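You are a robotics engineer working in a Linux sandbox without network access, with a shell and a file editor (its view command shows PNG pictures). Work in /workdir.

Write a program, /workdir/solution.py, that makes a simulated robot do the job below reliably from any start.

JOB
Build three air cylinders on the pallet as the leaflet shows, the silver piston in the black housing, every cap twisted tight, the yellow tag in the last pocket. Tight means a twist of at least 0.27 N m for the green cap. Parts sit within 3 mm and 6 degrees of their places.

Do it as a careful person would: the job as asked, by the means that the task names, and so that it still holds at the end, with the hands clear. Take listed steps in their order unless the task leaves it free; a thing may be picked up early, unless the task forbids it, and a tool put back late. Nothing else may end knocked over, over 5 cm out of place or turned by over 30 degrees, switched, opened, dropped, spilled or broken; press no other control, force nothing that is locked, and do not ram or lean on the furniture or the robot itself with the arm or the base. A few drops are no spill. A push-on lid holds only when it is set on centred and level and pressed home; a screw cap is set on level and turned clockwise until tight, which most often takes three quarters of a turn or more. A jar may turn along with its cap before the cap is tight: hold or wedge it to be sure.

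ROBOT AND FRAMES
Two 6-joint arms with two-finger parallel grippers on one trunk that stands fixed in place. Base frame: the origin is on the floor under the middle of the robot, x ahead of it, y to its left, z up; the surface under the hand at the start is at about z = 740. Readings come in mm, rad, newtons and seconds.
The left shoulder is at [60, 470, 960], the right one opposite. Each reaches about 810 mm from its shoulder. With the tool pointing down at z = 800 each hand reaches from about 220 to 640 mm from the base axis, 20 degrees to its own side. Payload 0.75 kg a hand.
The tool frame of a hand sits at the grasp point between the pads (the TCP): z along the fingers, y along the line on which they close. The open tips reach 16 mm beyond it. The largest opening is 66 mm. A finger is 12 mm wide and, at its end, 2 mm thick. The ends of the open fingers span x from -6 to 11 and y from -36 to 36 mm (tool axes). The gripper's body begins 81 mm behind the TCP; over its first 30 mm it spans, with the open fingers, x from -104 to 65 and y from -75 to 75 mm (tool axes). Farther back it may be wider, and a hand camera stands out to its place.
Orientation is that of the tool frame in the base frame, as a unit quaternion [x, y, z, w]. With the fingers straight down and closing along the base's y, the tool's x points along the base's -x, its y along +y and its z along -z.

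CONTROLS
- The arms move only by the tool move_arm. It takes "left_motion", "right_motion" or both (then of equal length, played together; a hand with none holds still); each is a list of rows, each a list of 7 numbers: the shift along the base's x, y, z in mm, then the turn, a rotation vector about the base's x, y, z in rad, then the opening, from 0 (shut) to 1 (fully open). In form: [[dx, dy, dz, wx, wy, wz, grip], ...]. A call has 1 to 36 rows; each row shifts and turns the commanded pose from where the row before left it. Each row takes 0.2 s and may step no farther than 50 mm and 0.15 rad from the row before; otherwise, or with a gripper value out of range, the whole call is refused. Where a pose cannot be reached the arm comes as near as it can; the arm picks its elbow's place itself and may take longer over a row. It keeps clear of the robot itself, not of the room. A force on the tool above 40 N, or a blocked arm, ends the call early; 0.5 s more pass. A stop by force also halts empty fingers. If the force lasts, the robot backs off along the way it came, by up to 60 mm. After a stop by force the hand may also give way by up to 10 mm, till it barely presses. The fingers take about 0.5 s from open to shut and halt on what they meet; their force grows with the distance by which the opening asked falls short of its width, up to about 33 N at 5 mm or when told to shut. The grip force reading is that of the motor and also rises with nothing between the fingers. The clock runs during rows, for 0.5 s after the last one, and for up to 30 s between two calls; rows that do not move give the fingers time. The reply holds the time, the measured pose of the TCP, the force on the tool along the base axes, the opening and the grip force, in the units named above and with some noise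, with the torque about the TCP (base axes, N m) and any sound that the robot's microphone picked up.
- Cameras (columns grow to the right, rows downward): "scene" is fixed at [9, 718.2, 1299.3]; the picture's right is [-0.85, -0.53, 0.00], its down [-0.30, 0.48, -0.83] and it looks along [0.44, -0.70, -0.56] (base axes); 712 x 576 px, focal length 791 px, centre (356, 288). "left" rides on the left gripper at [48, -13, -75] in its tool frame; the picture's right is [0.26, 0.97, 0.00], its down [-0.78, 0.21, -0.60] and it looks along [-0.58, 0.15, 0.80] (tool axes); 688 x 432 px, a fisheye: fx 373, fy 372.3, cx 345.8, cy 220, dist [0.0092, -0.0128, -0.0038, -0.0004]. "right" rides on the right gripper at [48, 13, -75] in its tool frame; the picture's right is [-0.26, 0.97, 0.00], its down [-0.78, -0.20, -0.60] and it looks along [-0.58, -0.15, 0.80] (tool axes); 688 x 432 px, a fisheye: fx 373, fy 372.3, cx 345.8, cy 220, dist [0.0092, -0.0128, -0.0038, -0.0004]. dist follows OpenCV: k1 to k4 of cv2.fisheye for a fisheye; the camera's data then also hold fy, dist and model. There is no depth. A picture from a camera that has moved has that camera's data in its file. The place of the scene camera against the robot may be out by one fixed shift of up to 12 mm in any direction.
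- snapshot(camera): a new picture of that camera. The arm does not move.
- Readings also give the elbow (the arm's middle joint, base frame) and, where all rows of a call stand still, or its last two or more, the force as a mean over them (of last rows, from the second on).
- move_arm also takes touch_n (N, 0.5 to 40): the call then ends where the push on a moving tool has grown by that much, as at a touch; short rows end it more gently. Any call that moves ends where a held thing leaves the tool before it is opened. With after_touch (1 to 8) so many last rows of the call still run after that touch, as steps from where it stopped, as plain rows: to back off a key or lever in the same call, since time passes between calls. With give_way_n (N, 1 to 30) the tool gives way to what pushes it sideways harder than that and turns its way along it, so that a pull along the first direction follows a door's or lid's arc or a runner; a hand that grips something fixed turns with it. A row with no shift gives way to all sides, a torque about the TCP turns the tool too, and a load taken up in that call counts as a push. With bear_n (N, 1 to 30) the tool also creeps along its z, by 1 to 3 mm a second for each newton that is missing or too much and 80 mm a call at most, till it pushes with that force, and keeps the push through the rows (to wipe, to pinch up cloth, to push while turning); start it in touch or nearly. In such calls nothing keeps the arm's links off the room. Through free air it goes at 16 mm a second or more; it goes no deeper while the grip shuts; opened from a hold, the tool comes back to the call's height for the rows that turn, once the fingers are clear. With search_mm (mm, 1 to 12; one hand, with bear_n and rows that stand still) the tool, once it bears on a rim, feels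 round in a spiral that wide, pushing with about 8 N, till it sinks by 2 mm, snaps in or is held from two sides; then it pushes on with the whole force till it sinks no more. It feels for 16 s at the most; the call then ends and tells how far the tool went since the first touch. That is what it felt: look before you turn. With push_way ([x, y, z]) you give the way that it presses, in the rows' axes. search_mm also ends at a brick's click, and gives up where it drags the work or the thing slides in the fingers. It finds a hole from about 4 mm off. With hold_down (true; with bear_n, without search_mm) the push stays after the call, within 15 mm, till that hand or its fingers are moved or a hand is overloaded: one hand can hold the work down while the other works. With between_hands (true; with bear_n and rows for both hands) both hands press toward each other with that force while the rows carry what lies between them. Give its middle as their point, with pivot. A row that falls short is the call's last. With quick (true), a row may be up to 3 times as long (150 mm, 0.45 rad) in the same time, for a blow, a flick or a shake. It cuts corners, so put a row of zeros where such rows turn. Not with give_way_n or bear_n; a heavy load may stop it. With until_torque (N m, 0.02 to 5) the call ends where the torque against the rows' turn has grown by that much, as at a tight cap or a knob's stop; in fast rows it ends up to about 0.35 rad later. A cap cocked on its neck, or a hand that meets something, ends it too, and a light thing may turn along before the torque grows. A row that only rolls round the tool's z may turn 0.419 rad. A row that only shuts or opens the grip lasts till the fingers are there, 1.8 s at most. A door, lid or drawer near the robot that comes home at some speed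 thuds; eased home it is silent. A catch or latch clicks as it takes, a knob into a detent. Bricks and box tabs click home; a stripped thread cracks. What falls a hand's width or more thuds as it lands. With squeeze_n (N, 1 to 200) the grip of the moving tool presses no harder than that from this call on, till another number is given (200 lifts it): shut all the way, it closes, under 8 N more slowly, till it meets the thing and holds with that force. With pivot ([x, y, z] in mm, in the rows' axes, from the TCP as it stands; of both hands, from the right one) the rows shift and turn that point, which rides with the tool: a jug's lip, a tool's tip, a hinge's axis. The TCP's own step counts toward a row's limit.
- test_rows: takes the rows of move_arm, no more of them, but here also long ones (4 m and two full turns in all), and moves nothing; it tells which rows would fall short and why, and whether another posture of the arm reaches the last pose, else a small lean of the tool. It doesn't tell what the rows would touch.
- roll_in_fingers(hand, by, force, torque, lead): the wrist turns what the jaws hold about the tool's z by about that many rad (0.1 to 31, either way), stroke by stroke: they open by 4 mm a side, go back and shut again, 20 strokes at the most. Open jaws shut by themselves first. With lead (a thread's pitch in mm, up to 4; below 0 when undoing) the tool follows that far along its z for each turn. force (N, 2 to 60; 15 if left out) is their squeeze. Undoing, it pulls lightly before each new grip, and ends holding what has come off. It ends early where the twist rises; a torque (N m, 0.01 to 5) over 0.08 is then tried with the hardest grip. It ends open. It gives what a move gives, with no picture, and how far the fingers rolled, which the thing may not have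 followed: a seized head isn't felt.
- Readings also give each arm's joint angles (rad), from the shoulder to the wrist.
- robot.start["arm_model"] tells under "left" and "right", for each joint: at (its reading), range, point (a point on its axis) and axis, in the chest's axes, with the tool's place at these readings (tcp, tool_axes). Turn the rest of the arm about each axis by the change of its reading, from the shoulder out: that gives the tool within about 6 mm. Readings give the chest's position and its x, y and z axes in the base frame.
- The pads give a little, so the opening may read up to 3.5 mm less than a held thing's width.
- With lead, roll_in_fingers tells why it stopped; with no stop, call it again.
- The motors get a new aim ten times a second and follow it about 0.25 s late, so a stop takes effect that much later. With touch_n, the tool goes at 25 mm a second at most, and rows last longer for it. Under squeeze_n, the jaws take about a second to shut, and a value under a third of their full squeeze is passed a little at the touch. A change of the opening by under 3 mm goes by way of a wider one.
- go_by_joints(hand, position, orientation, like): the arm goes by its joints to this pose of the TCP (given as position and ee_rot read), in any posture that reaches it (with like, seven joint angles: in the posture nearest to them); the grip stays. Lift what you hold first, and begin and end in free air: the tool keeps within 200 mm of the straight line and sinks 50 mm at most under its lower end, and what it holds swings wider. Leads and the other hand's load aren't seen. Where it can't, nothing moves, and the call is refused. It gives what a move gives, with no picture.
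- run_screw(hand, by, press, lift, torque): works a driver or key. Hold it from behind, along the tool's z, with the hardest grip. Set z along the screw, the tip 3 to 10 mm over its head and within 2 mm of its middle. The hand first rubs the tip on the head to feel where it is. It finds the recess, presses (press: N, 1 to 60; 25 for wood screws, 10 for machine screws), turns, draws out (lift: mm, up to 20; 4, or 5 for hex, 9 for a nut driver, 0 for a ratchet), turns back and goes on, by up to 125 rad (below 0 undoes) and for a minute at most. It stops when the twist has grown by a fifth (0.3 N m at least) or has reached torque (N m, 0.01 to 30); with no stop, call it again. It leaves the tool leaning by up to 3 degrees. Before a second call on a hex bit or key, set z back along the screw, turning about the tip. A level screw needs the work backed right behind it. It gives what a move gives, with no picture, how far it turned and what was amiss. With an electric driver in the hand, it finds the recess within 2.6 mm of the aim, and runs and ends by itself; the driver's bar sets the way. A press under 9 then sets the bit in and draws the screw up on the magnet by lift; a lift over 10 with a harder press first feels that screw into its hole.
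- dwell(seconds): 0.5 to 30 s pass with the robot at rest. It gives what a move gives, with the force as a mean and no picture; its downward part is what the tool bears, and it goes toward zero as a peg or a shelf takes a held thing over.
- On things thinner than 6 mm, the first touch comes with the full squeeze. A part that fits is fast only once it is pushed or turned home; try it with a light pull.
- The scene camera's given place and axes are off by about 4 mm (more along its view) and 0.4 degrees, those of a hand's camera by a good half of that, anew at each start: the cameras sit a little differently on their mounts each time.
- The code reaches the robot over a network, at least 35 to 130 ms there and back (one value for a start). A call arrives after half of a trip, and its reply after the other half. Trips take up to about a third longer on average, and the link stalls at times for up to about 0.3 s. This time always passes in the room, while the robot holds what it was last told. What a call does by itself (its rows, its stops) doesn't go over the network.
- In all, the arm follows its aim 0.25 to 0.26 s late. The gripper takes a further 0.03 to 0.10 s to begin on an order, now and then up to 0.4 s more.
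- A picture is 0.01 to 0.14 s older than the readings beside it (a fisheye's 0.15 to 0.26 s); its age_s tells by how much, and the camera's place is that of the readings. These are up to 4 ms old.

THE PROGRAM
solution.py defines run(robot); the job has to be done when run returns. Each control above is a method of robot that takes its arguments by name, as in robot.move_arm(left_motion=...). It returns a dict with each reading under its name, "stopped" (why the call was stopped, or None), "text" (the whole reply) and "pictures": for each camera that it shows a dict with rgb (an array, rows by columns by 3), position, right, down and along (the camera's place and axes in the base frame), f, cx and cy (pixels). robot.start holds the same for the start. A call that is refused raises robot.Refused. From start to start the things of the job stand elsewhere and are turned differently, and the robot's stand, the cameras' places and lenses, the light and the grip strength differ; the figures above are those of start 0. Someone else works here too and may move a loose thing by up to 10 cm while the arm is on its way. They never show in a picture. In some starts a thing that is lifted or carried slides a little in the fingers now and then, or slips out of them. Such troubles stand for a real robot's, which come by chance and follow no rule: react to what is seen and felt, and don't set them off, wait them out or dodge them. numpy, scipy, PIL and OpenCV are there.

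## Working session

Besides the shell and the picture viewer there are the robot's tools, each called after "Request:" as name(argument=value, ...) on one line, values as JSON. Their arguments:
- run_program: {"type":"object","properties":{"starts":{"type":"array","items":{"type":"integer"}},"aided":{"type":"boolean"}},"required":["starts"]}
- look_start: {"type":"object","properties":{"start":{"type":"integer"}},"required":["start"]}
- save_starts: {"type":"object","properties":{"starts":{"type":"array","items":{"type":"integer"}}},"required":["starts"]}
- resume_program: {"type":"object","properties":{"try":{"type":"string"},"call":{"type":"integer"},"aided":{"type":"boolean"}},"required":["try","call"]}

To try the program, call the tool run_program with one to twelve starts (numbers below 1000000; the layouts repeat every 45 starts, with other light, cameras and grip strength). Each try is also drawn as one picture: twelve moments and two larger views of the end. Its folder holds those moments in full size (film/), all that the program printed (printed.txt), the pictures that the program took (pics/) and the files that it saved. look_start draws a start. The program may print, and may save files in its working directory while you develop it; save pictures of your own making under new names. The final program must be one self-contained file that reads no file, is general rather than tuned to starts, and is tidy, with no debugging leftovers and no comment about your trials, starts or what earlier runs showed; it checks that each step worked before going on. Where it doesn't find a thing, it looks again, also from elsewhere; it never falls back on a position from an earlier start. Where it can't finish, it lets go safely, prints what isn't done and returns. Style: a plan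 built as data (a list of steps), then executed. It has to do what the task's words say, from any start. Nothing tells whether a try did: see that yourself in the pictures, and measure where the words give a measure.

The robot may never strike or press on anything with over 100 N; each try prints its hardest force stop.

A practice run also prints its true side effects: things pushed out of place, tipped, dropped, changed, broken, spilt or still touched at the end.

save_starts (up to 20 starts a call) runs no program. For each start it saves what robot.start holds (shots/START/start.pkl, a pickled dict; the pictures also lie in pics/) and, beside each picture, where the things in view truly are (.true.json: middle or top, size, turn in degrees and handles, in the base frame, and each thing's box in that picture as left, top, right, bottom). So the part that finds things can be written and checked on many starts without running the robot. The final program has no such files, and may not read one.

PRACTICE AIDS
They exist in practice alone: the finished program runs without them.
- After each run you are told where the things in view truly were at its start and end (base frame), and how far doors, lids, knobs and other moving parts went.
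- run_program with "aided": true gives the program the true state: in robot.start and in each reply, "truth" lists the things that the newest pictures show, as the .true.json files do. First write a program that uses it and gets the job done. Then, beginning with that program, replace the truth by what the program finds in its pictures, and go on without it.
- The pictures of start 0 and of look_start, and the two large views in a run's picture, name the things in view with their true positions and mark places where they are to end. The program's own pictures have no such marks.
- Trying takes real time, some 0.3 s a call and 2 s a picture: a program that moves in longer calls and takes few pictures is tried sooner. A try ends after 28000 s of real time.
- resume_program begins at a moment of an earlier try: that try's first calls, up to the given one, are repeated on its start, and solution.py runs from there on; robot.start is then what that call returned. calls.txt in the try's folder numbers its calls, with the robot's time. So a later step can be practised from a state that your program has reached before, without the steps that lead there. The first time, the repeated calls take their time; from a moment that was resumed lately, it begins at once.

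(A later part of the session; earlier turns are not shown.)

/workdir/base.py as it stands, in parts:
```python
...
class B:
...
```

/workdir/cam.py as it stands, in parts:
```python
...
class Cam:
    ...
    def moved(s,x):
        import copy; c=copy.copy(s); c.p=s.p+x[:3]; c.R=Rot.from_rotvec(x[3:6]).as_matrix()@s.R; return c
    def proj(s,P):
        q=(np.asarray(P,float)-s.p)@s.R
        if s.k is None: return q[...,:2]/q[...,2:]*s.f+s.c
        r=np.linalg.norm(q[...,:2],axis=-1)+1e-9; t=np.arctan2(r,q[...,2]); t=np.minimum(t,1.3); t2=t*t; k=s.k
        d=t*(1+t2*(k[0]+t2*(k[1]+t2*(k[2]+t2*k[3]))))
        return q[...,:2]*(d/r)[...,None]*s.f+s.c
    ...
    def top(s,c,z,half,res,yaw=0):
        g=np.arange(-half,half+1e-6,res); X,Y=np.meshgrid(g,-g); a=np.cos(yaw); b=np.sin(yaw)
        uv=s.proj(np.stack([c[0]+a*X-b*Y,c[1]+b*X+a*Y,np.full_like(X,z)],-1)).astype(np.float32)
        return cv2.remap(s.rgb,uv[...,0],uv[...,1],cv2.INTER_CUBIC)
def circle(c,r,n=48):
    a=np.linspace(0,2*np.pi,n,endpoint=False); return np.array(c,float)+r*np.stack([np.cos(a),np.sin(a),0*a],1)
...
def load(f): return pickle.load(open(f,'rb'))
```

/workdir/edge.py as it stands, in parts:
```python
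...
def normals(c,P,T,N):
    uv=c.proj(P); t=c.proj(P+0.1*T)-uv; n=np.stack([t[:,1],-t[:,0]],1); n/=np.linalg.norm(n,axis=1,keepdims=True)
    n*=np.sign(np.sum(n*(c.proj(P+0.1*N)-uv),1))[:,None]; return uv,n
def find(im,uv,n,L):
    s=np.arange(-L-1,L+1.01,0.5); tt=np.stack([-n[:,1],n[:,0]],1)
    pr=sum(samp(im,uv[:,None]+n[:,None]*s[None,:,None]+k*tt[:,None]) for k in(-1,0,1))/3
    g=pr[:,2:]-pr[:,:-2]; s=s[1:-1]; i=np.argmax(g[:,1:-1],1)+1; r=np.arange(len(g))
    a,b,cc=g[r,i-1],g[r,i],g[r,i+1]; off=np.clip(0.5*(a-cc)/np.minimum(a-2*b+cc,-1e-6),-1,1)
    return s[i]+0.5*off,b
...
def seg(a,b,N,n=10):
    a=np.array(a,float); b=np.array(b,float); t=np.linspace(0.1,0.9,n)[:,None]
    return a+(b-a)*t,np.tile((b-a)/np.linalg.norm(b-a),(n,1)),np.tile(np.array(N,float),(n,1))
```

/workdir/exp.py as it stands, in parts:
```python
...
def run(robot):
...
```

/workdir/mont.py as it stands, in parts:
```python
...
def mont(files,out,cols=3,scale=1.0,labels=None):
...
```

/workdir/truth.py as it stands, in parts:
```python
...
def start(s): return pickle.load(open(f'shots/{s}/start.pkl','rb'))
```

```bash
cd /workdir; cat > an7.py <<'E'
from edge import *; import glob
np.set_printoptions(precision=1,suppress=True,linewidth=220)
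D=load(sorted(glob.glob('runs/*/data.pkl'))[-1]); h='left'
for i,d in enumerate(D):
    m=d['m']; q=q6(m,h); qc=ik(h,*d['cmd'])
    p,R,pts,ax=fk(h,q,True); F=np.array(m[h+'_force']); M=np.array(m[h+'_moment'])
    tau=np.array([ax[j]@(np.cross(p-pts[j],F)/1000+M) for j in range(6)])
    if d['kind']=='stair' and i%2: continue
    print(d['kind'],(qc-q)*1000,np.round(tau*10,1),np.array(m[h+'_position'])-d['cmd'][0],m[h+'_position'][2],F)
E
python3 an7.py
```

```text
stair [  7.6   4.1 -10.1  -6.2   9.2  11.4] [ -3.7 -15.6 -13.1  -1.6  -3.2  -0.2] [ 1.4  2.2 -0.6] 848.7 [ 2.  -1.3  2.7]
stair [  8.6   7.1 -18.1 -10.2  12.2  14.4] [-3.   7.6 26.3 -2.  17.6 -0.6] [ 1.2  3.6 -1.2] 846.7 [-6.   8.   0.3]
stair [  6.6   9.1 -21.1  -5.2  14.2  12.4] [ 0.6 -4.3 13.5 -0.7 13.5 -0.6] [ 0.5  3.7 -1.2] 845.3 [-4.4  5.2  2.3]
stair [  6.6   8.1 -26.1  -7.2  19.2   9.4] [ 1.7  1.4 25.1 -0.4 20.  -0.6] [ 0.2  4.2 -3.3] 841.7 [-7.   8.1  1.9]
stair [  9.6   8.1 -24.1 -10.2  15.2  12.4] [-1.3 -2.1  8.1 -1.2  8.3 -0.3] [ 0.5  4.6 -2.5] 841.1 [-2.2  3.1  1.4]
stair [  7.6   6.1 -21.1  -7.2   8.2  14.4] [ 2.8  3.9 32.  -0.7 24.  -0.9] [-0.4  4.7 -3.1] 839.1 [-8.8 10.3  1.8]
stair [  2.6   3.1 -19.1  -7.2   8.2  10.4] [ 6.5 10.9 31.   0.8 20.2 -0.4] [-2.4  2.7 -3.6] 838.6 [-8.   8.2  0.1]
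stair [  2.6  -1.9 -12.1 -12.2   8.2  10.4] [-7.2 -4.3 -8.  -2.6 -5.1  0. ] [-2.2  1.5 -4.6] 839.0 [ 2.5 -1.1  0.2]
stair [  2.6  -6.9  -7.1 -17.2   3.2  10.4] [ 0.1 -2.3 -1.6  1.1 -0.7  0.8] [-2.5  1.4 -6.3] 838.7 [-0.1 -0.1  0.3]
stair [  1.6 -11.9  -7.1 -13.2   1.2   5.4] [ -2.   -8.2 -29.4   1.  -19.9   1. ] [-3.2  1.5 -9.1] 837.4 [ 7.4 -8.6 -0.6]
stair [  3.6 -15.9  -6.1 -17.2   3.2   4.4] [ -2.   -0.3 -13.2   0.4 -11.    0.9] [ -2.8   1.5 -11.1] 836.8 [ 3.8 -4.2 -1.2]
stair [  3.6 -20.9  -4.1 -20.2   4.2   9.4] [  1.3  -1.3 -25.5   1.7 -20.1   0.6] [ -3.1   1.2 -12.8] 836.5 [ 6.9 -8.6 -2. ]
stair [  2.6 -25.9  -5.1 -16.2   4.2   4.4] [  3.9  -1.5 -37.    2.5 -28.7   0.6] [ -3.    1.9 -15.3] 835.4 [ 10.  -12.8  -2.9]
stair [  2.6 -24.9 -10.1 -11.2   6.2   6.4] [ -0.1   0.  -38.6   0.6 -30.9   0.3] [ -3.5   3.1 -16.9] 835.2 [ 11.2 -12.8  -3.5]
stair [  4.6 -24.9 -10.1 -16.2   4.2   5.4] [ -0.2  14.4 -11.8   0.7 -16.2   0.7] [ -3.8   3.6 -17.5] 836.1 [ 5.5 -6.3 -4.6]
stair [  4.6 -26.9  -9.1 -19.2   5.2  12.4] [  5.9   0.3 -33.1   2.4 -26.5   0.5] [ -3.8   2.6 -17.8] 837.2 [  8.9 -11.6  -3. ]
stair [  4.6 -20.9 -12.1  -9.2  10.2  10.4] [ -3.   18.4  -5.2  -0.3 -12.4   0.1] [ -1.9   3.9 -15.9] 839.1 [ 4.7 -4.4 -4.9]
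stair [  9.6 -15.9 -17.1 -11.2  15.2  15.4] [  0.7   9.4 -13.5  -1.2 -14.8  -0.9] [ -0.5   5.  -14.3] 839.3 [ 5.4 -6.  -3.4]
stair [  7.6 -10.9 -22.1  -7.2  13.2  15.4] [ -5.    2.8 -14.4  -2.3 -12.6  -0.2] [ -1.2   5.9 -12.7] 839.4 [ 5.3 -4.6 -1.9]
stair [  5.6  -5.9 -24.1  -6.2  11.2  10.4] [-1.9  5.8 11.8 -1.   7.6 -0.3] [ -1.8   5.3 -10.5] 840.2 [-2.1  3.  -0.2]
stair [  7.6  -0.9 -20.1  -8.2   9.2  11.4] [-5.7  4.5 12.6 -2.   9.8 -0.2] [-0.9  4.5 -6.1] 843.2 [-1.8  3.7  0.4]
stair [  8.6   4.1 -20.1 -10.2   9.2  14.4] [ 0.4 18.5 41.1 -1.5 25.4 -0.8] [-0.3  4.7 -3.5] 844.4 [-8.9 10.5 -0.8]
stair [  4.6   9.1 -23.1  -5.2  12.2  11.4] [-3.1  0.3 20.2 -1.4 17.4 -0.3] [-0.8  3.5 -1.9] 844.6 [-5.   6.9  1.9]
stair [  6.6   8.1 -25.1  -7.2  13.2  12.4] [ 3.7 -8.7  0.1  1.   4.9 -0. ] [ 0.2  4.2 -2.3] 842.7 [-1.6  0.9  2.3]
stair [  7.6  12.1 -30.1 -10.2  18.2  14.4] [ 2.4  6.8 27.9 -0.4 19.1 -0.4] [ 0.3  4.5 -1.8] 841.8 [-7.2  8.2  0.7]
stair [  7.6   8.1 -24.1  -5.2   8.2  10.4] [ 3.8 10.1 35.8 -0.1 24.9 -0.4] [-0.5  5.4 -2.5] 839.7 [-9.  10.1  0.8]
dwell [  5.1  10.6 -26.6  -4.7  11.7  10.9] [-1.5 -3.3  7.  -1.1  8.5 -0.3] [-0.6  4.7 -2. ] 839.5 [-1.9  2.9  1.7]
dwell [  5.1   8.6 -26.6  -4.7  11.7  10.9] [-3.2 -4.7  6.5 -1.7  8.3 -0.5] [-0.6  4.6 -2.3] 839.2 [-1.8  3.3  1.9]
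dwell [  5.1   8.6 -26.6  -4.7  11.7  10.9] [-4.6 -5.7  5.2 -2.4  7.5 -0.6] [-1.   4.4 -2.6] 838.9 [-1.4  3.2  2. ]
down [  6.1  11.2 -20.4 -16.4   9.8  10.4] [ -3.2 -17.7 -13.3   0.1  -2.8   0.5] [-1.1  2.3  0.7] 815.7 [ 1.6 -1.1  3. ]
down [  6.1  10.5 -23.4 -13.5  11.5  10.5] [ -1.6 -10.5   1.    0.7   6.    0.4] [-1.2  3.3 -1. ] 812.5 [-1.4  2.   2.9]
down [  6.1   8.8 -22.4 -13.5  10.2  10.5] [-2.3 -7.9  9.2  0.8 11.5  0.7] [-1.4  3.4 -1.3] 810.7 [-3.2  4.2  3.2]
down [  6.1  11.2 -21.5 -13.5   8.   10.6] [-5.6 -5.2  8.8 -0.4 10.2  0.8] [-1.2  3.1  0.1] 810.6 [-2.3  4.   2.5]
down [  6.1  10.5 -20.5 -13.6   8.7  10.6] [-1.3 -2.9  9.4  0.1  9.7 -0. ] [-1.1  3.  -0.2] 808.8 [-2.6  3.4  2. ]
down [  6.1   8.9 -19.7 -13.6   7.5  10.7] [ -9.3 -11.3   6.2  -1.7  10.4   0.3] [-1.2  3.2  0.1] 807.6 [-1.9  4.7  3.7]
down [  6.1   8.2 -18.8 -13.6   9.2  10.8] [-7.1 -4.9  7.3 -1.   8.9  0.7] [-1.1  3.  -0.5] 805.5 [-1.6  3.6  2.3]
down [  6.1   8.6 -18.  -13.7   8.   10.8] [-1.  -8.3  6.7  0.7  9.9  0.5] [-1.   2.8 -0.3] 804.2 [-2.7  3.3  3.1]
down [  5.1   9.  -17.2 -13.7   9.8  10.9] [ -2.9 -15.8 -12.   -0.1  -2.3   0.2] [-0.6  2.3  0.2] 803.2 [ 1.6 -1.1  2.7]
down [  5.1   8.5 -16.4 -13.7   8.6  11. ] [  1.5 -12.8  -0.    1.6   6.1   0.8] [-0.9  2.4  0.1] 801.6 [-1.9  1.6  3.4]
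down [  5.1  10.9 -15.7 -13.8   8.4  11. ] [  0.3 -19.2  -9.7   0.8   0.9   0.5] [-0.5  2.   1.4] 801.4 [ 0.  -0.2  3.8]
down [  5.1  13.4 -20.  -13.8  10.3  11.1] [ -3.  -17.  -14.9  -0.1  -4.3   0.3] [-0.7  2.2  1.8] 800.3 [ 2.2 -1.8  2.6]
down [  5.1   8.8 -19.3 -13.9   9.1  11.2] [ -1.  -10.5   2.5   0.5   7.    0.4] [-1.2  2.7 -0.5] 796.5 [-1.9  2.4  3.1]
down [  5.1   7.3 -18.6 -13.9  10.   11.2] [-0.3 -8.5  2.9  1.1  6.6  0.7] [-1.2  2.7 -1.1] 794.4 [-1.8  2.   2.7]
down [  5.1   8.8 -18.  -13.9   6.9  11.3] [-4.  -6.  17.8 -0.1 17.2  0.8] [-1.2  2.9 -0.6] 793.4 [-5.1  6.8  3.9]
down [  5.1   9.3 -17.4 -12.    6.8  11.4] [ -5.9 -21.8  -5.6  -1.6   5.3  -0.1] [-0.9  2.5  0.9] 793.4 [-0.5  2.2  5. ]
down [  5.1  11.9 -16.9 -12.    7.7  11.4] [ -0.7 -35.6 -12.7  -0.4   4.8   0.3] [-0.6  2.2  2.4] 793.4 [-1.3  1.6  7.5]
down [  5.1  14.4 -16.3 -12.    5.6   9.5] [  2.7 -44.5 -19.1   0.7   3.1   0.2] [-0.4  1.9  3.8] 793.3 [-1.3  0.7  8.9]
down [  5.1  17.  -15.8 -12.1   6.5   9.6] [  2.  -48.  -13.5   0.8   9.    0.6] [0.  1.6 5.3] 793.3 [-3.3  3.1 10.5]
down [  5.1  19.5 -15.4 -12.1   5.5   9.6] [ -0.1 -46.6 -10.4   0.2  10.7   0.7] [0.2 1.4 6.9] 793.4 [-3.7  4.1 10.5]
down [  5.1  22.1 -14.9 -12.2   7.5   9.7] [  2.4 -59.7 -26.3   0.4   2.9   0.6] [1.2 0.3 8.4] 793.4 [-1.6  1.  11.7]
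down [  5.1  24.8 -14.5 -12.2   9.4   9.7] [ -1.4 -68.6 -32.5  -0.5   1.2   0.6] [ 1.5 -0.1  9.7] 793.2 [-0.7  1.  13.1]
down [  5.1  27.4 -14.1 -12.2   6.4   9.8] [  3.2 -76.4 -29.8   1.    6.5   0.8] [ 1.6 -0.2 11.2] 793.2 [-3.2  2.6 15.4]
up [  5.1  23.9 -14.7 -12.2  10.5   9.7] [  1.9 -78.6 -44.    0.1  -4.2   0.6] [ 1.6 -0.2  9.2] 793.2 [ 0.5 -1.3 14.1]
up [  5.1  20.4 -15.2 -12.1  14.5   9.6] [ -0.2 -51.9 -15.8  -0.6   5.8   0.2] [ 1.6 -0.1  7.2] 793.2 [-3.5  4.  10.6]
up [  5.1  17.  -15.8 -12.1  18.5   9.6] [ -1.7 -44.5 -16.1  -0.5   2.2   0.7] [ 1.6 -0.1  5.3] 793.3 [-2.3  2.9  8.6]
up [  5.1  13.6 -16.5 -12.   22.6  11.5] [  6.2 -31.8 -14.3   1.8  -1.1   0.1] [ 1.5 -0.1  3.3] 793.3 [-1.9  0.5  5.7]
up [  5.1  10.2 -17.2 -12.   22.7  13.4] [  0.7 -27.1 -16.4  -0.2  -4.4  -0.1] [1.3 0.2 1.3] 793.3 [ 0.1 -0.3  4.3]
up [  5.1   6.8 -18.  -11.9  21.9  15.3] [  3.8 -21.7 -13.4   0.7  -3.8   0. ] [ 0.9  0.8 -0.7] 793.3 [-0.3 -0.7  3.4]
up [  5.1   3.5 -16.9  -9.9  19.   15.2] [  2.6 -12.3  -8.7   0.2  -3.9  -0.1] [ 0.1  1.7 -2.5] 793.5 [-0.1 -0.6  1.6]
up [  5.1   0.2 -17.7  -9.8  20.2  15.1] [  0.8 -20.8 -17.   -0.1  -7.6  -0. ] [-0.4  2.2 -4.6] 793.4 [ 1.1 -1.5  2.6]
up [  5.1  -3.1 -18.7  -9.8  20.4  15. ] [ -2.8  -9.6 -11.5  -1.1  -7.1  -0.1] [-1.   2.7 -6.7] 793.3 [ 1.8 -1.3  0.6]
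up [  5.1  -4.3 -19.7  -9.7  19.7  14.9] [-1.2  3.9 -8.5 -0.7 -9.1 -0.1] [-1.5  3.3 -8.7] 793.3 [ 2.9 -3.  -2.2]
up [  5.1  -7.6 -20.7  -9.7  20.9  14.9] [  2.2   2.7 -12.9   0.3 -12.3  -0.1] [ -2.    4.  -10.6] 793.4 [ 3.4 -4.5 -2.5]
up [  5.1 -10.8 -21.8  -9.6  18.2  14.8] [ 2.1 15.1  3.7  0.5 -3.9 -0.3] [ -2.9   5.1 -12.6] 793.4 [ 0.7 -1.3 -3.5]
up [  5.1 -13.9 -22.9  -9.6  16.5  12.7] [ -1.7  10.2  -6.8  -0.8 -10.3  -0.3] [ -3.4   5.7 -14.9] 793.1 [ 3.4 -3.4 -3.6]
up [  5.1 -17.1 -24.1  -9.5  15.9  12.6] [-6.5 17.8  4.8 -2.1 -3.9 -0.5] [ -4.1   6.2 -16.7] 793.3 [ 2.  -0.4 -4. ]
pre [  5.1   8.9 -17.1  -9.5   8.9  12.6] [  2.8 -16.8 -15.9   0.3  -5.1  -0.2] [-0.7  2.4  0.1] 810.1 [ 1.8 -2.8  2.5]
touch [  5.1  65.8  -3.8 -10.4 -72.4  14.1] [ 3.   7.8 15.3  0.7  8.  -0.1] [-2.   3.8 33.5] 808.5 [-3.7  3.5 -0.4]
after [  5.1  40.8  -0.2  -9.7 -71.9  12.8] [ 2.2 22.2  8.4 -0.5 -3.  -0.4] [-4.4  7.  20.6] 825.6 [ 0.6 -1.2 -4.6]
after [  5.1  57.1   4.6 -11.9 -80.   13.3] [ 1.  10.5  6.5 -0.2  2.5 -0.4] [-2.8  5.1 31.6] 826.6 [ 0.  -0.2 -1.5]
```

```bash
cd /workdir; cat > an6.py <<'E'
from edge import *
np.set_printoptions(precision=2,suppress=True,linewidth=220)
def basis(h,d,kinds):
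    q=d['q']; p,R,pts,ax=fk(h,q,True); c=d['c'].p; B=[]; S=[]
    def rot(a,o,s): B.append(np.r_[np.cross(a,c-o),a]); S.append(np.radians(s))
    def tr(a,s): B.append(np.r_[a,0,0,0]); S.append(s)
    for j in range(6): rot(ax[j],pts[j],2)
    for k in range(3): tr(R[:,k],2.5); rot(R[:,k],c,0.25)
    for k in kinds:
        if k[0]=='h':
            n=float(k[1:])
            for j in range(6): rot(ax[j]*np.sin(n*q[j]),pts[j],.5); rot(ax[j]*np.cos(n*q[j]),pts[j],.5)
        if k=='base':
            for e in np.eye(3): tr(e,2); rot(e,pts[0],.5)
        if k=='twist':
            for j in range(5): n=np.cross(ax[j],ax[j+1]) if j!=1 else (pts[2]-pts[1])/L1; rot(n,pts[j+1],1)
        if k=='len':
            for j in range(5):
                n=np.cross(ax[j],ax[j+1]) if j!=1 else (pts[2]-pts[1])/L1
                tr(n,2); tr(ax[j],2)
        if k=='grav':
            for e in np.eye(3): tr(e,2); rot(e,p,.5)
            g=R.T@[0,0,-1.]; rot(np.cross(R[:,2],[0,0,-1.]),pts[5],1); rot(np.cross(R[:,2],[0,0,-1.]),p,1)
        if k=='tool':
            for k in range(3): rot(R[:,k],c,2)
    return np.array(B).T*S,np.array(S)
if __name__=='__main__':
 for kinds in[[],['h1'],['h2'],['h4'],['base'],['twist'],['len'],['grav'],['tool'],['base','twist','len'],['base','twist','len','h1','h2']]:
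  out=[]
  for run in['005_start11','005_start56']:
   for h in SIDE:
    D=[d for d in load(f'runs/{run}/fit.pkl') if d['h']==h and d['kind']=='pose']
    for d in D: d['q']=ik(h,d['p'],d['R']); d['L']=np.linalg.cholesky(np.linalg.inv(np.linalg.inv(d['H'])*0.5**2+np.diag([.15]*3+[.0006]*3)**2)).T
    Bs=[basis(h,d,kinds)[0] for d in D]; A=np.concatenate([d['L']@b for d,b in zip(D,Bs)]); y=np.concatenate([d['L']@d['x'] for d in D])
    x=np.linalg.solve(A.T@A+np.eye(A.shape[1]),A.T@y); E=np.array([b@x-d['x'] for d,b in zip(D,Bs)]); E[:,3:]*=57.3
    out.append('%d %s'%(np.sum((A@x-y)**2),np.median(abs(E),0)*1.5))
    if len(kinds)==1 and kinds[0] in('twist','h1') and run[-1]=='1': print('   ',x)
  print(kinds,*out[:3])
E
python3 an6.py
```

```text
[] 561 [0.45 0.51 0.82 0.18 0.18 0.13] 771 [0.47 0.64 0.46 0.15 0.11 0.13] 503 [0.38 0.47 0.91 0.16 0.12 0.1 ]
    [-0.49 -0.11  0.01  0.49  0.54 -0.29  0.54 -0.42  1.4   0.62 -0.97 -0.09  0.73  0.93  0.19  1.02 -0.52  0.16  0.37 -1.04 -0.71 -0.32  0.05  0.22]
    [-0.26 -0.29  0.28  1.42  0.47 -1.95  0.23  0.16  0.62 -0.57 -0.13 -0.21 -1.36 -0.69 -0.47  0.79 -0.49  0.73 -0.81 -0.05 -1.61 -0.45 -0.16 -0.53]
['h1'] 509 [0.35 0.57 0.8  0.16 0.15 0.11] 602 [0.43 0.5  0.55 0.1  0.11 0.1 ] 454 [0.42 0.47 0.81 0.14 0.11 0.1 ]
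['h2'] 502 [0.35 0.49 0.82 0.15 0.14 0.1 ] 593 [0.45 0.47 0.54 0.1  0.14 0.11] 453 [0.4  0.51 0.86 0.15 0.1  0.1 ]
['h4'] 499 [0.3  0.58 0.85 0.14 0.14 0.09] 633 [0.54 0.47 0.48 0.11 0.15 0.09] 455 [0.39 0.55 0.87 0.12 0.08 0.1 ]
['base'] 458 [0.39 0.34 0.58 0.15 0.13 0.08] 601 [0.3  0.48 0.43 0.12 0.14 0.12] 285 [0.34 0.37 0.45 0.13 0.14 0.08]
    [-0.19  0.11 -0.15  0.29  0.45 -0.21  0.58 -0.4   1.42  0.35 -0.73 -0.17  0.33  0.19 -0.29 -0.09 -0.31]
    [-0.59 -0.16  0.17  1.39  0.08 -2.08  0.32  0.35  0.64 -0.21 -0.31 -0.13 -0.31 -0.14 -0.09 -0.11  0.11]
['twist'] 517 [0.33 0.58 0.84 0.17 0.14 0.09] 711 [0.5  0.64 0.45 0.11 0.13 0.12] 401 [0.43 0.41 0.96 0.15 0.14 0.11]
['len'] 484 [0.24 0.24 0.65 0.15 0.13 0.1 ] 610 [0.32 0.49 0.36 0.1  0.11 0.11] 416 [0.39 0.44 0.85 0.13 0.1  0.08]
['grav'] 511 [0.42 0.37 0.8  0.16 0.14 0.12] 556 [0.28 0.44 0.36 0.09 0.15 0.12] 379 [0.34 0.4  0.87 0.15 0.14 0.1 ]
['tool'] 561 [0.44 0.5  0.82 0.18 0.17 0.13] 772 [0.47 0.64 0.46 0.15 0.11 0.13] 502 [0.38 0.47 0.91 0.16 0.12 0.1 ]
['base', 'twist', 'len'] 393 [0.24 0.42 0.42 0.13 0.07 0.07] 490 [0.29 0.21 0.35 0.11 0.11 0.1 ] 231 [0.24 0.44 0.41 0.13 0.11 0.07]
['base', 'twist', 'len', 'h1', 'h2'] 334 [0.2  0.41 0.34 0.08 0.09 0.07] 330 [0.34 0.21 0.31 0.04 0.11 0.06] 195 [0.27 0.54 0.41 0.11 0.11 0.07]
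```

```bash
cd /workdir; cat > fing.py <<'E'
from edge import *; from mont import *; from truth import *
import glob
np.set_printoptions(precision=2,suppress=True,linewidth=220)
def toolcam(pic,m,h):
    c=Cam(pic); p=np.array(m[h+'_position']); R=Rot.from_quat(m[h+'_ee_rot']).as_matrix(); c.p=R.T@(c.p-p); c.R=R.T@c.R; return c
def model(g,w):
    out=[]
    for s in(1,-1):
        N,F,B,C,N2=[(np.array(v)+[0,w/2,0])*[1,s,1] for v in(g[0:3],g[3:6],[g[6],g[7],-25],[g[8],g[9],-20],g[10:13])]
        out+=[seg(N,F,[0,-s,1],8),seg(F,B,[-.3,-s,0],20),seg(N2,C,[1,s*.5,1],20)]
    return [np.concatenate(v) for v in zip(*out)]
g=np.array([4.7,0,16,-4.7,0,16,-14,0,12,14,4.7,1,16.])
V=[]
for run in['005_start11','005_start56']:
    for d in load(f'runs/{run}/data.pkl'):
        if d['kind']=='grip' and d['g']>0.5: h=d['h']; V.append(dict(c=toolcam(d['pic'],d['m'],h),w=d['m'][h+'_grip_width'],id=(run,h)))
for s in range(50):
    d=start(s)
    for h in SIDE: V.append(dict(c=toolcam(d['pictures'][h],d,h),w=d[h+'_grip_width'],id=(s,h)))
for v in V: v['L']=cv2.GaussianBlur(v['c'].rgb.astype(np.float32).mean(2),(0,0),.7)/100
ids=sorted({v['id'] for v in V},key=str); X={i:np.zeros(6) for i in ids}
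def ob(v,x,L):
    P,T,N=model(g,v['w']); uv,n=normals(v['c'].moved(x),P,T,N); d,s=find(v['L'],uv,n,L); ok=s>0.06
    return ok,(uv+n*d[:,None])[ok],n[ok]
def rs(vs,Os,x,g): return np.concatenate([np.sum((v['c'].moved(x).proj(model(g,v['w'])[0][o[0]])-o[1])*o[2],1) for v,o in zip(vs,Os)]+[x[:3]/6,x[3:]/0.008])
for L in(25,16,10,6,4,3,3,3):
    A=np.zeros((len(g),)*2); b=np.zeros(len(g)); med=[]
    for i in ids:
        vs=[v for v in V if v['id']==i]; Os=[ob(v,X[i],L) for v in vs]
        x=X[i]=least_squares(lambda x:rs(vs,Os,x,g),X[i],loss='cauchy',f_scale=L/6,x_scale=[1,1,1,.005,.005,.005],max_nfev=6).x
        r=rs(vs,Os,x,g); w=1/np.sqrt(1+(r/(L/6))**2); med.append(np.median(abs(r)))
        Jx=np.stack([(rs(vs,Os,x+1e-5*e,g)-r)/1e-5 for e in np.eye(6)],1)*w[:,None]; Jg=np.stack([(rs(vs,Os,x,g+1e-3*e)-r)/1e-3 for e in np.eye(len(g))],1)*w[:,None]
        Jg=Jg-Jx@np.linalg.lstsq(Jx,Jg,rcond=None)[0]; A+=Jg.T@Jg; b+=Jg.T@(r*w)
    pw=np.array([1,1,1e4,1,1,1e4,1,1,1,1,1,1,1e4])*5; g=g-np.linalg.solve(A+np.diag(pw),b)
    print(L,g,np.median(med),np.max(med))
Z=np.array(list(X.values())); print(Z.mean(0),Z.std(0)*[1,1,1,57,57,57]); print([(i,X[i][:3]) for i in ids if isinstance(i[0],str)])
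ims=[]
for v in [V[0],V[4],V[13],V[20]]:
    im=cv2.resize(v['c'].rgb[60:330,150:540,::-1],None,fx=2,fy=2)
    for u in v['c'].moved(X[v['id']]).proj(model(g,v['w'])[0]): cv2.circle(im,(int((u[0]-150)*2+1),int((u[1]-60)*2+1)),1,(0,255,255),-1)
    ims.append(im)
mont(ims,'v/a.png',2)
E
time python3 fing.py
```

```text
25 [  3.95  -0.65  16.    -4.1    0.28  16.   -16.56   2.81  14.04  15.49   6.4    2.04  16.  ] 0.9240804235318658 7.006051295598235
16 [  4.24   0.04  16.    -3.32  -0.05  16.   -17.16   3.51  14.23  16.35   6.64   2.13  16.  ] 0.5066175317916906 2.1960925244627574
10 [  4.18  -0.2   16.    -2.83  -0.21  16.   -17.25   3.68  14.38  16.57   6.88   2.03  16.  ] 0.1988766214721065 0.8620278717080134
6 [  4.18  -0.24  16.    -2.62  -0.27  16.   -17.19   3.7   14.51  16.69   7.06   1.99  16.  ] 0.1113940337496421 0.6944583783636681
4 [  4.17  -0.23  16.    -2.49  -0.26  16.   -17.12   3.73  14.59  16.85   7.17   2.05  16.  ] 0.1085024909402465 0.6951339161746796
3 [  4.17  -0.23  16.    -2.4   -0.26  16.   -17.06   3.75  14.65  16.99   7.24   2.14  16.  ] 0.10895111058546611 0.7099128650298274
3 [  4.18  -0.24  16.    -2.32  -0.26  16.   -17.01   3.77  14.71  17.07   7.31   2.18  16.  ] 0.10549091200993115 0.4244617210091376
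3 [  4.16  -0.24  16.    -2.24  -0.26  16.   -16.96   3.78  14.77  17.14   7.38   2.22  16.  ] 0.10700355235366676 0.3444215509646249
[-1.06  0.42 -0.55 -0.   -0.   -0.  ] [2.02 1.59 2.28 0.14 0.15 0.16]
[(('005_start11', 'left'), array([-0.13,  2.7 , -1.2 ])), (('005_start11', 'right'), array([-1.3 ,  0.74,  0.41])), (('005_start56', 'left'), array([-3.78,  1.05, -0.42])), (('005_start56', 'right'), array([-3.91, -0.67,  3.15]))]
real	0m49.035s
user	0m48.230s
sys	0m0.623s
```

View /workdir/v/a.png

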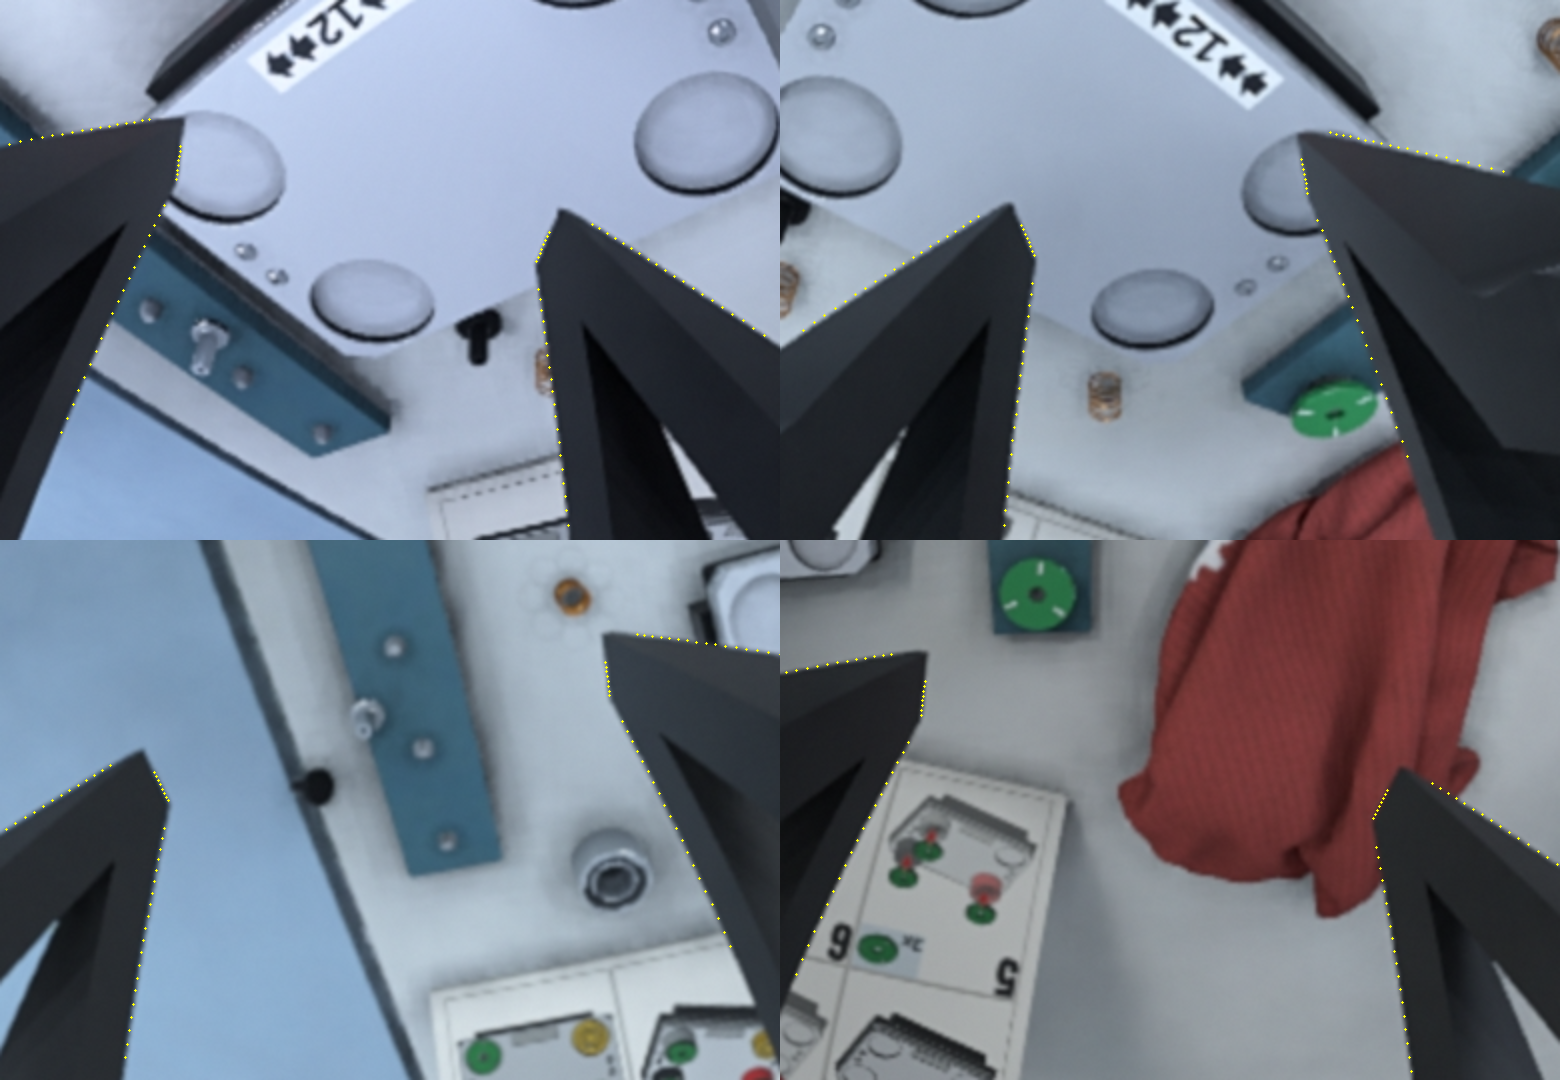

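```bash
cd /workdir; cat > an8.py <<'E'
from edge import *; from mont import *; from truth import *
ims=[]; S=[0,1,9,12,24,26,15,45]
for s in S:
    c=Cam(start(s)['pictures']['scene']); im=c.top([450,50],740,450,1.9,-np.pi/2)[...,::-1].copy()
    im=(255*(im/255)**0.7).astype(np.uint8)
    for x in range(100,900,100): v=int((450+450-x)/1.9); cv2.line(im,(0,v),(474,v),(0,255,255),1); cv2.putText(im,str(x),(440,v-2),0,.4,(0,0,255))
    for y in range(-400,500,200): u=int((500-y)/1.9); cv2.line(im,(u,0),(u,474),(0,255,255),1); cv2.putText(im,str(y),(u,470),0,.4,(0,0,255))
    ims.append(im)
mont(ims,'v/a.png',4,1,S)
E
python3 an8.py
```

```text
(no output)
```

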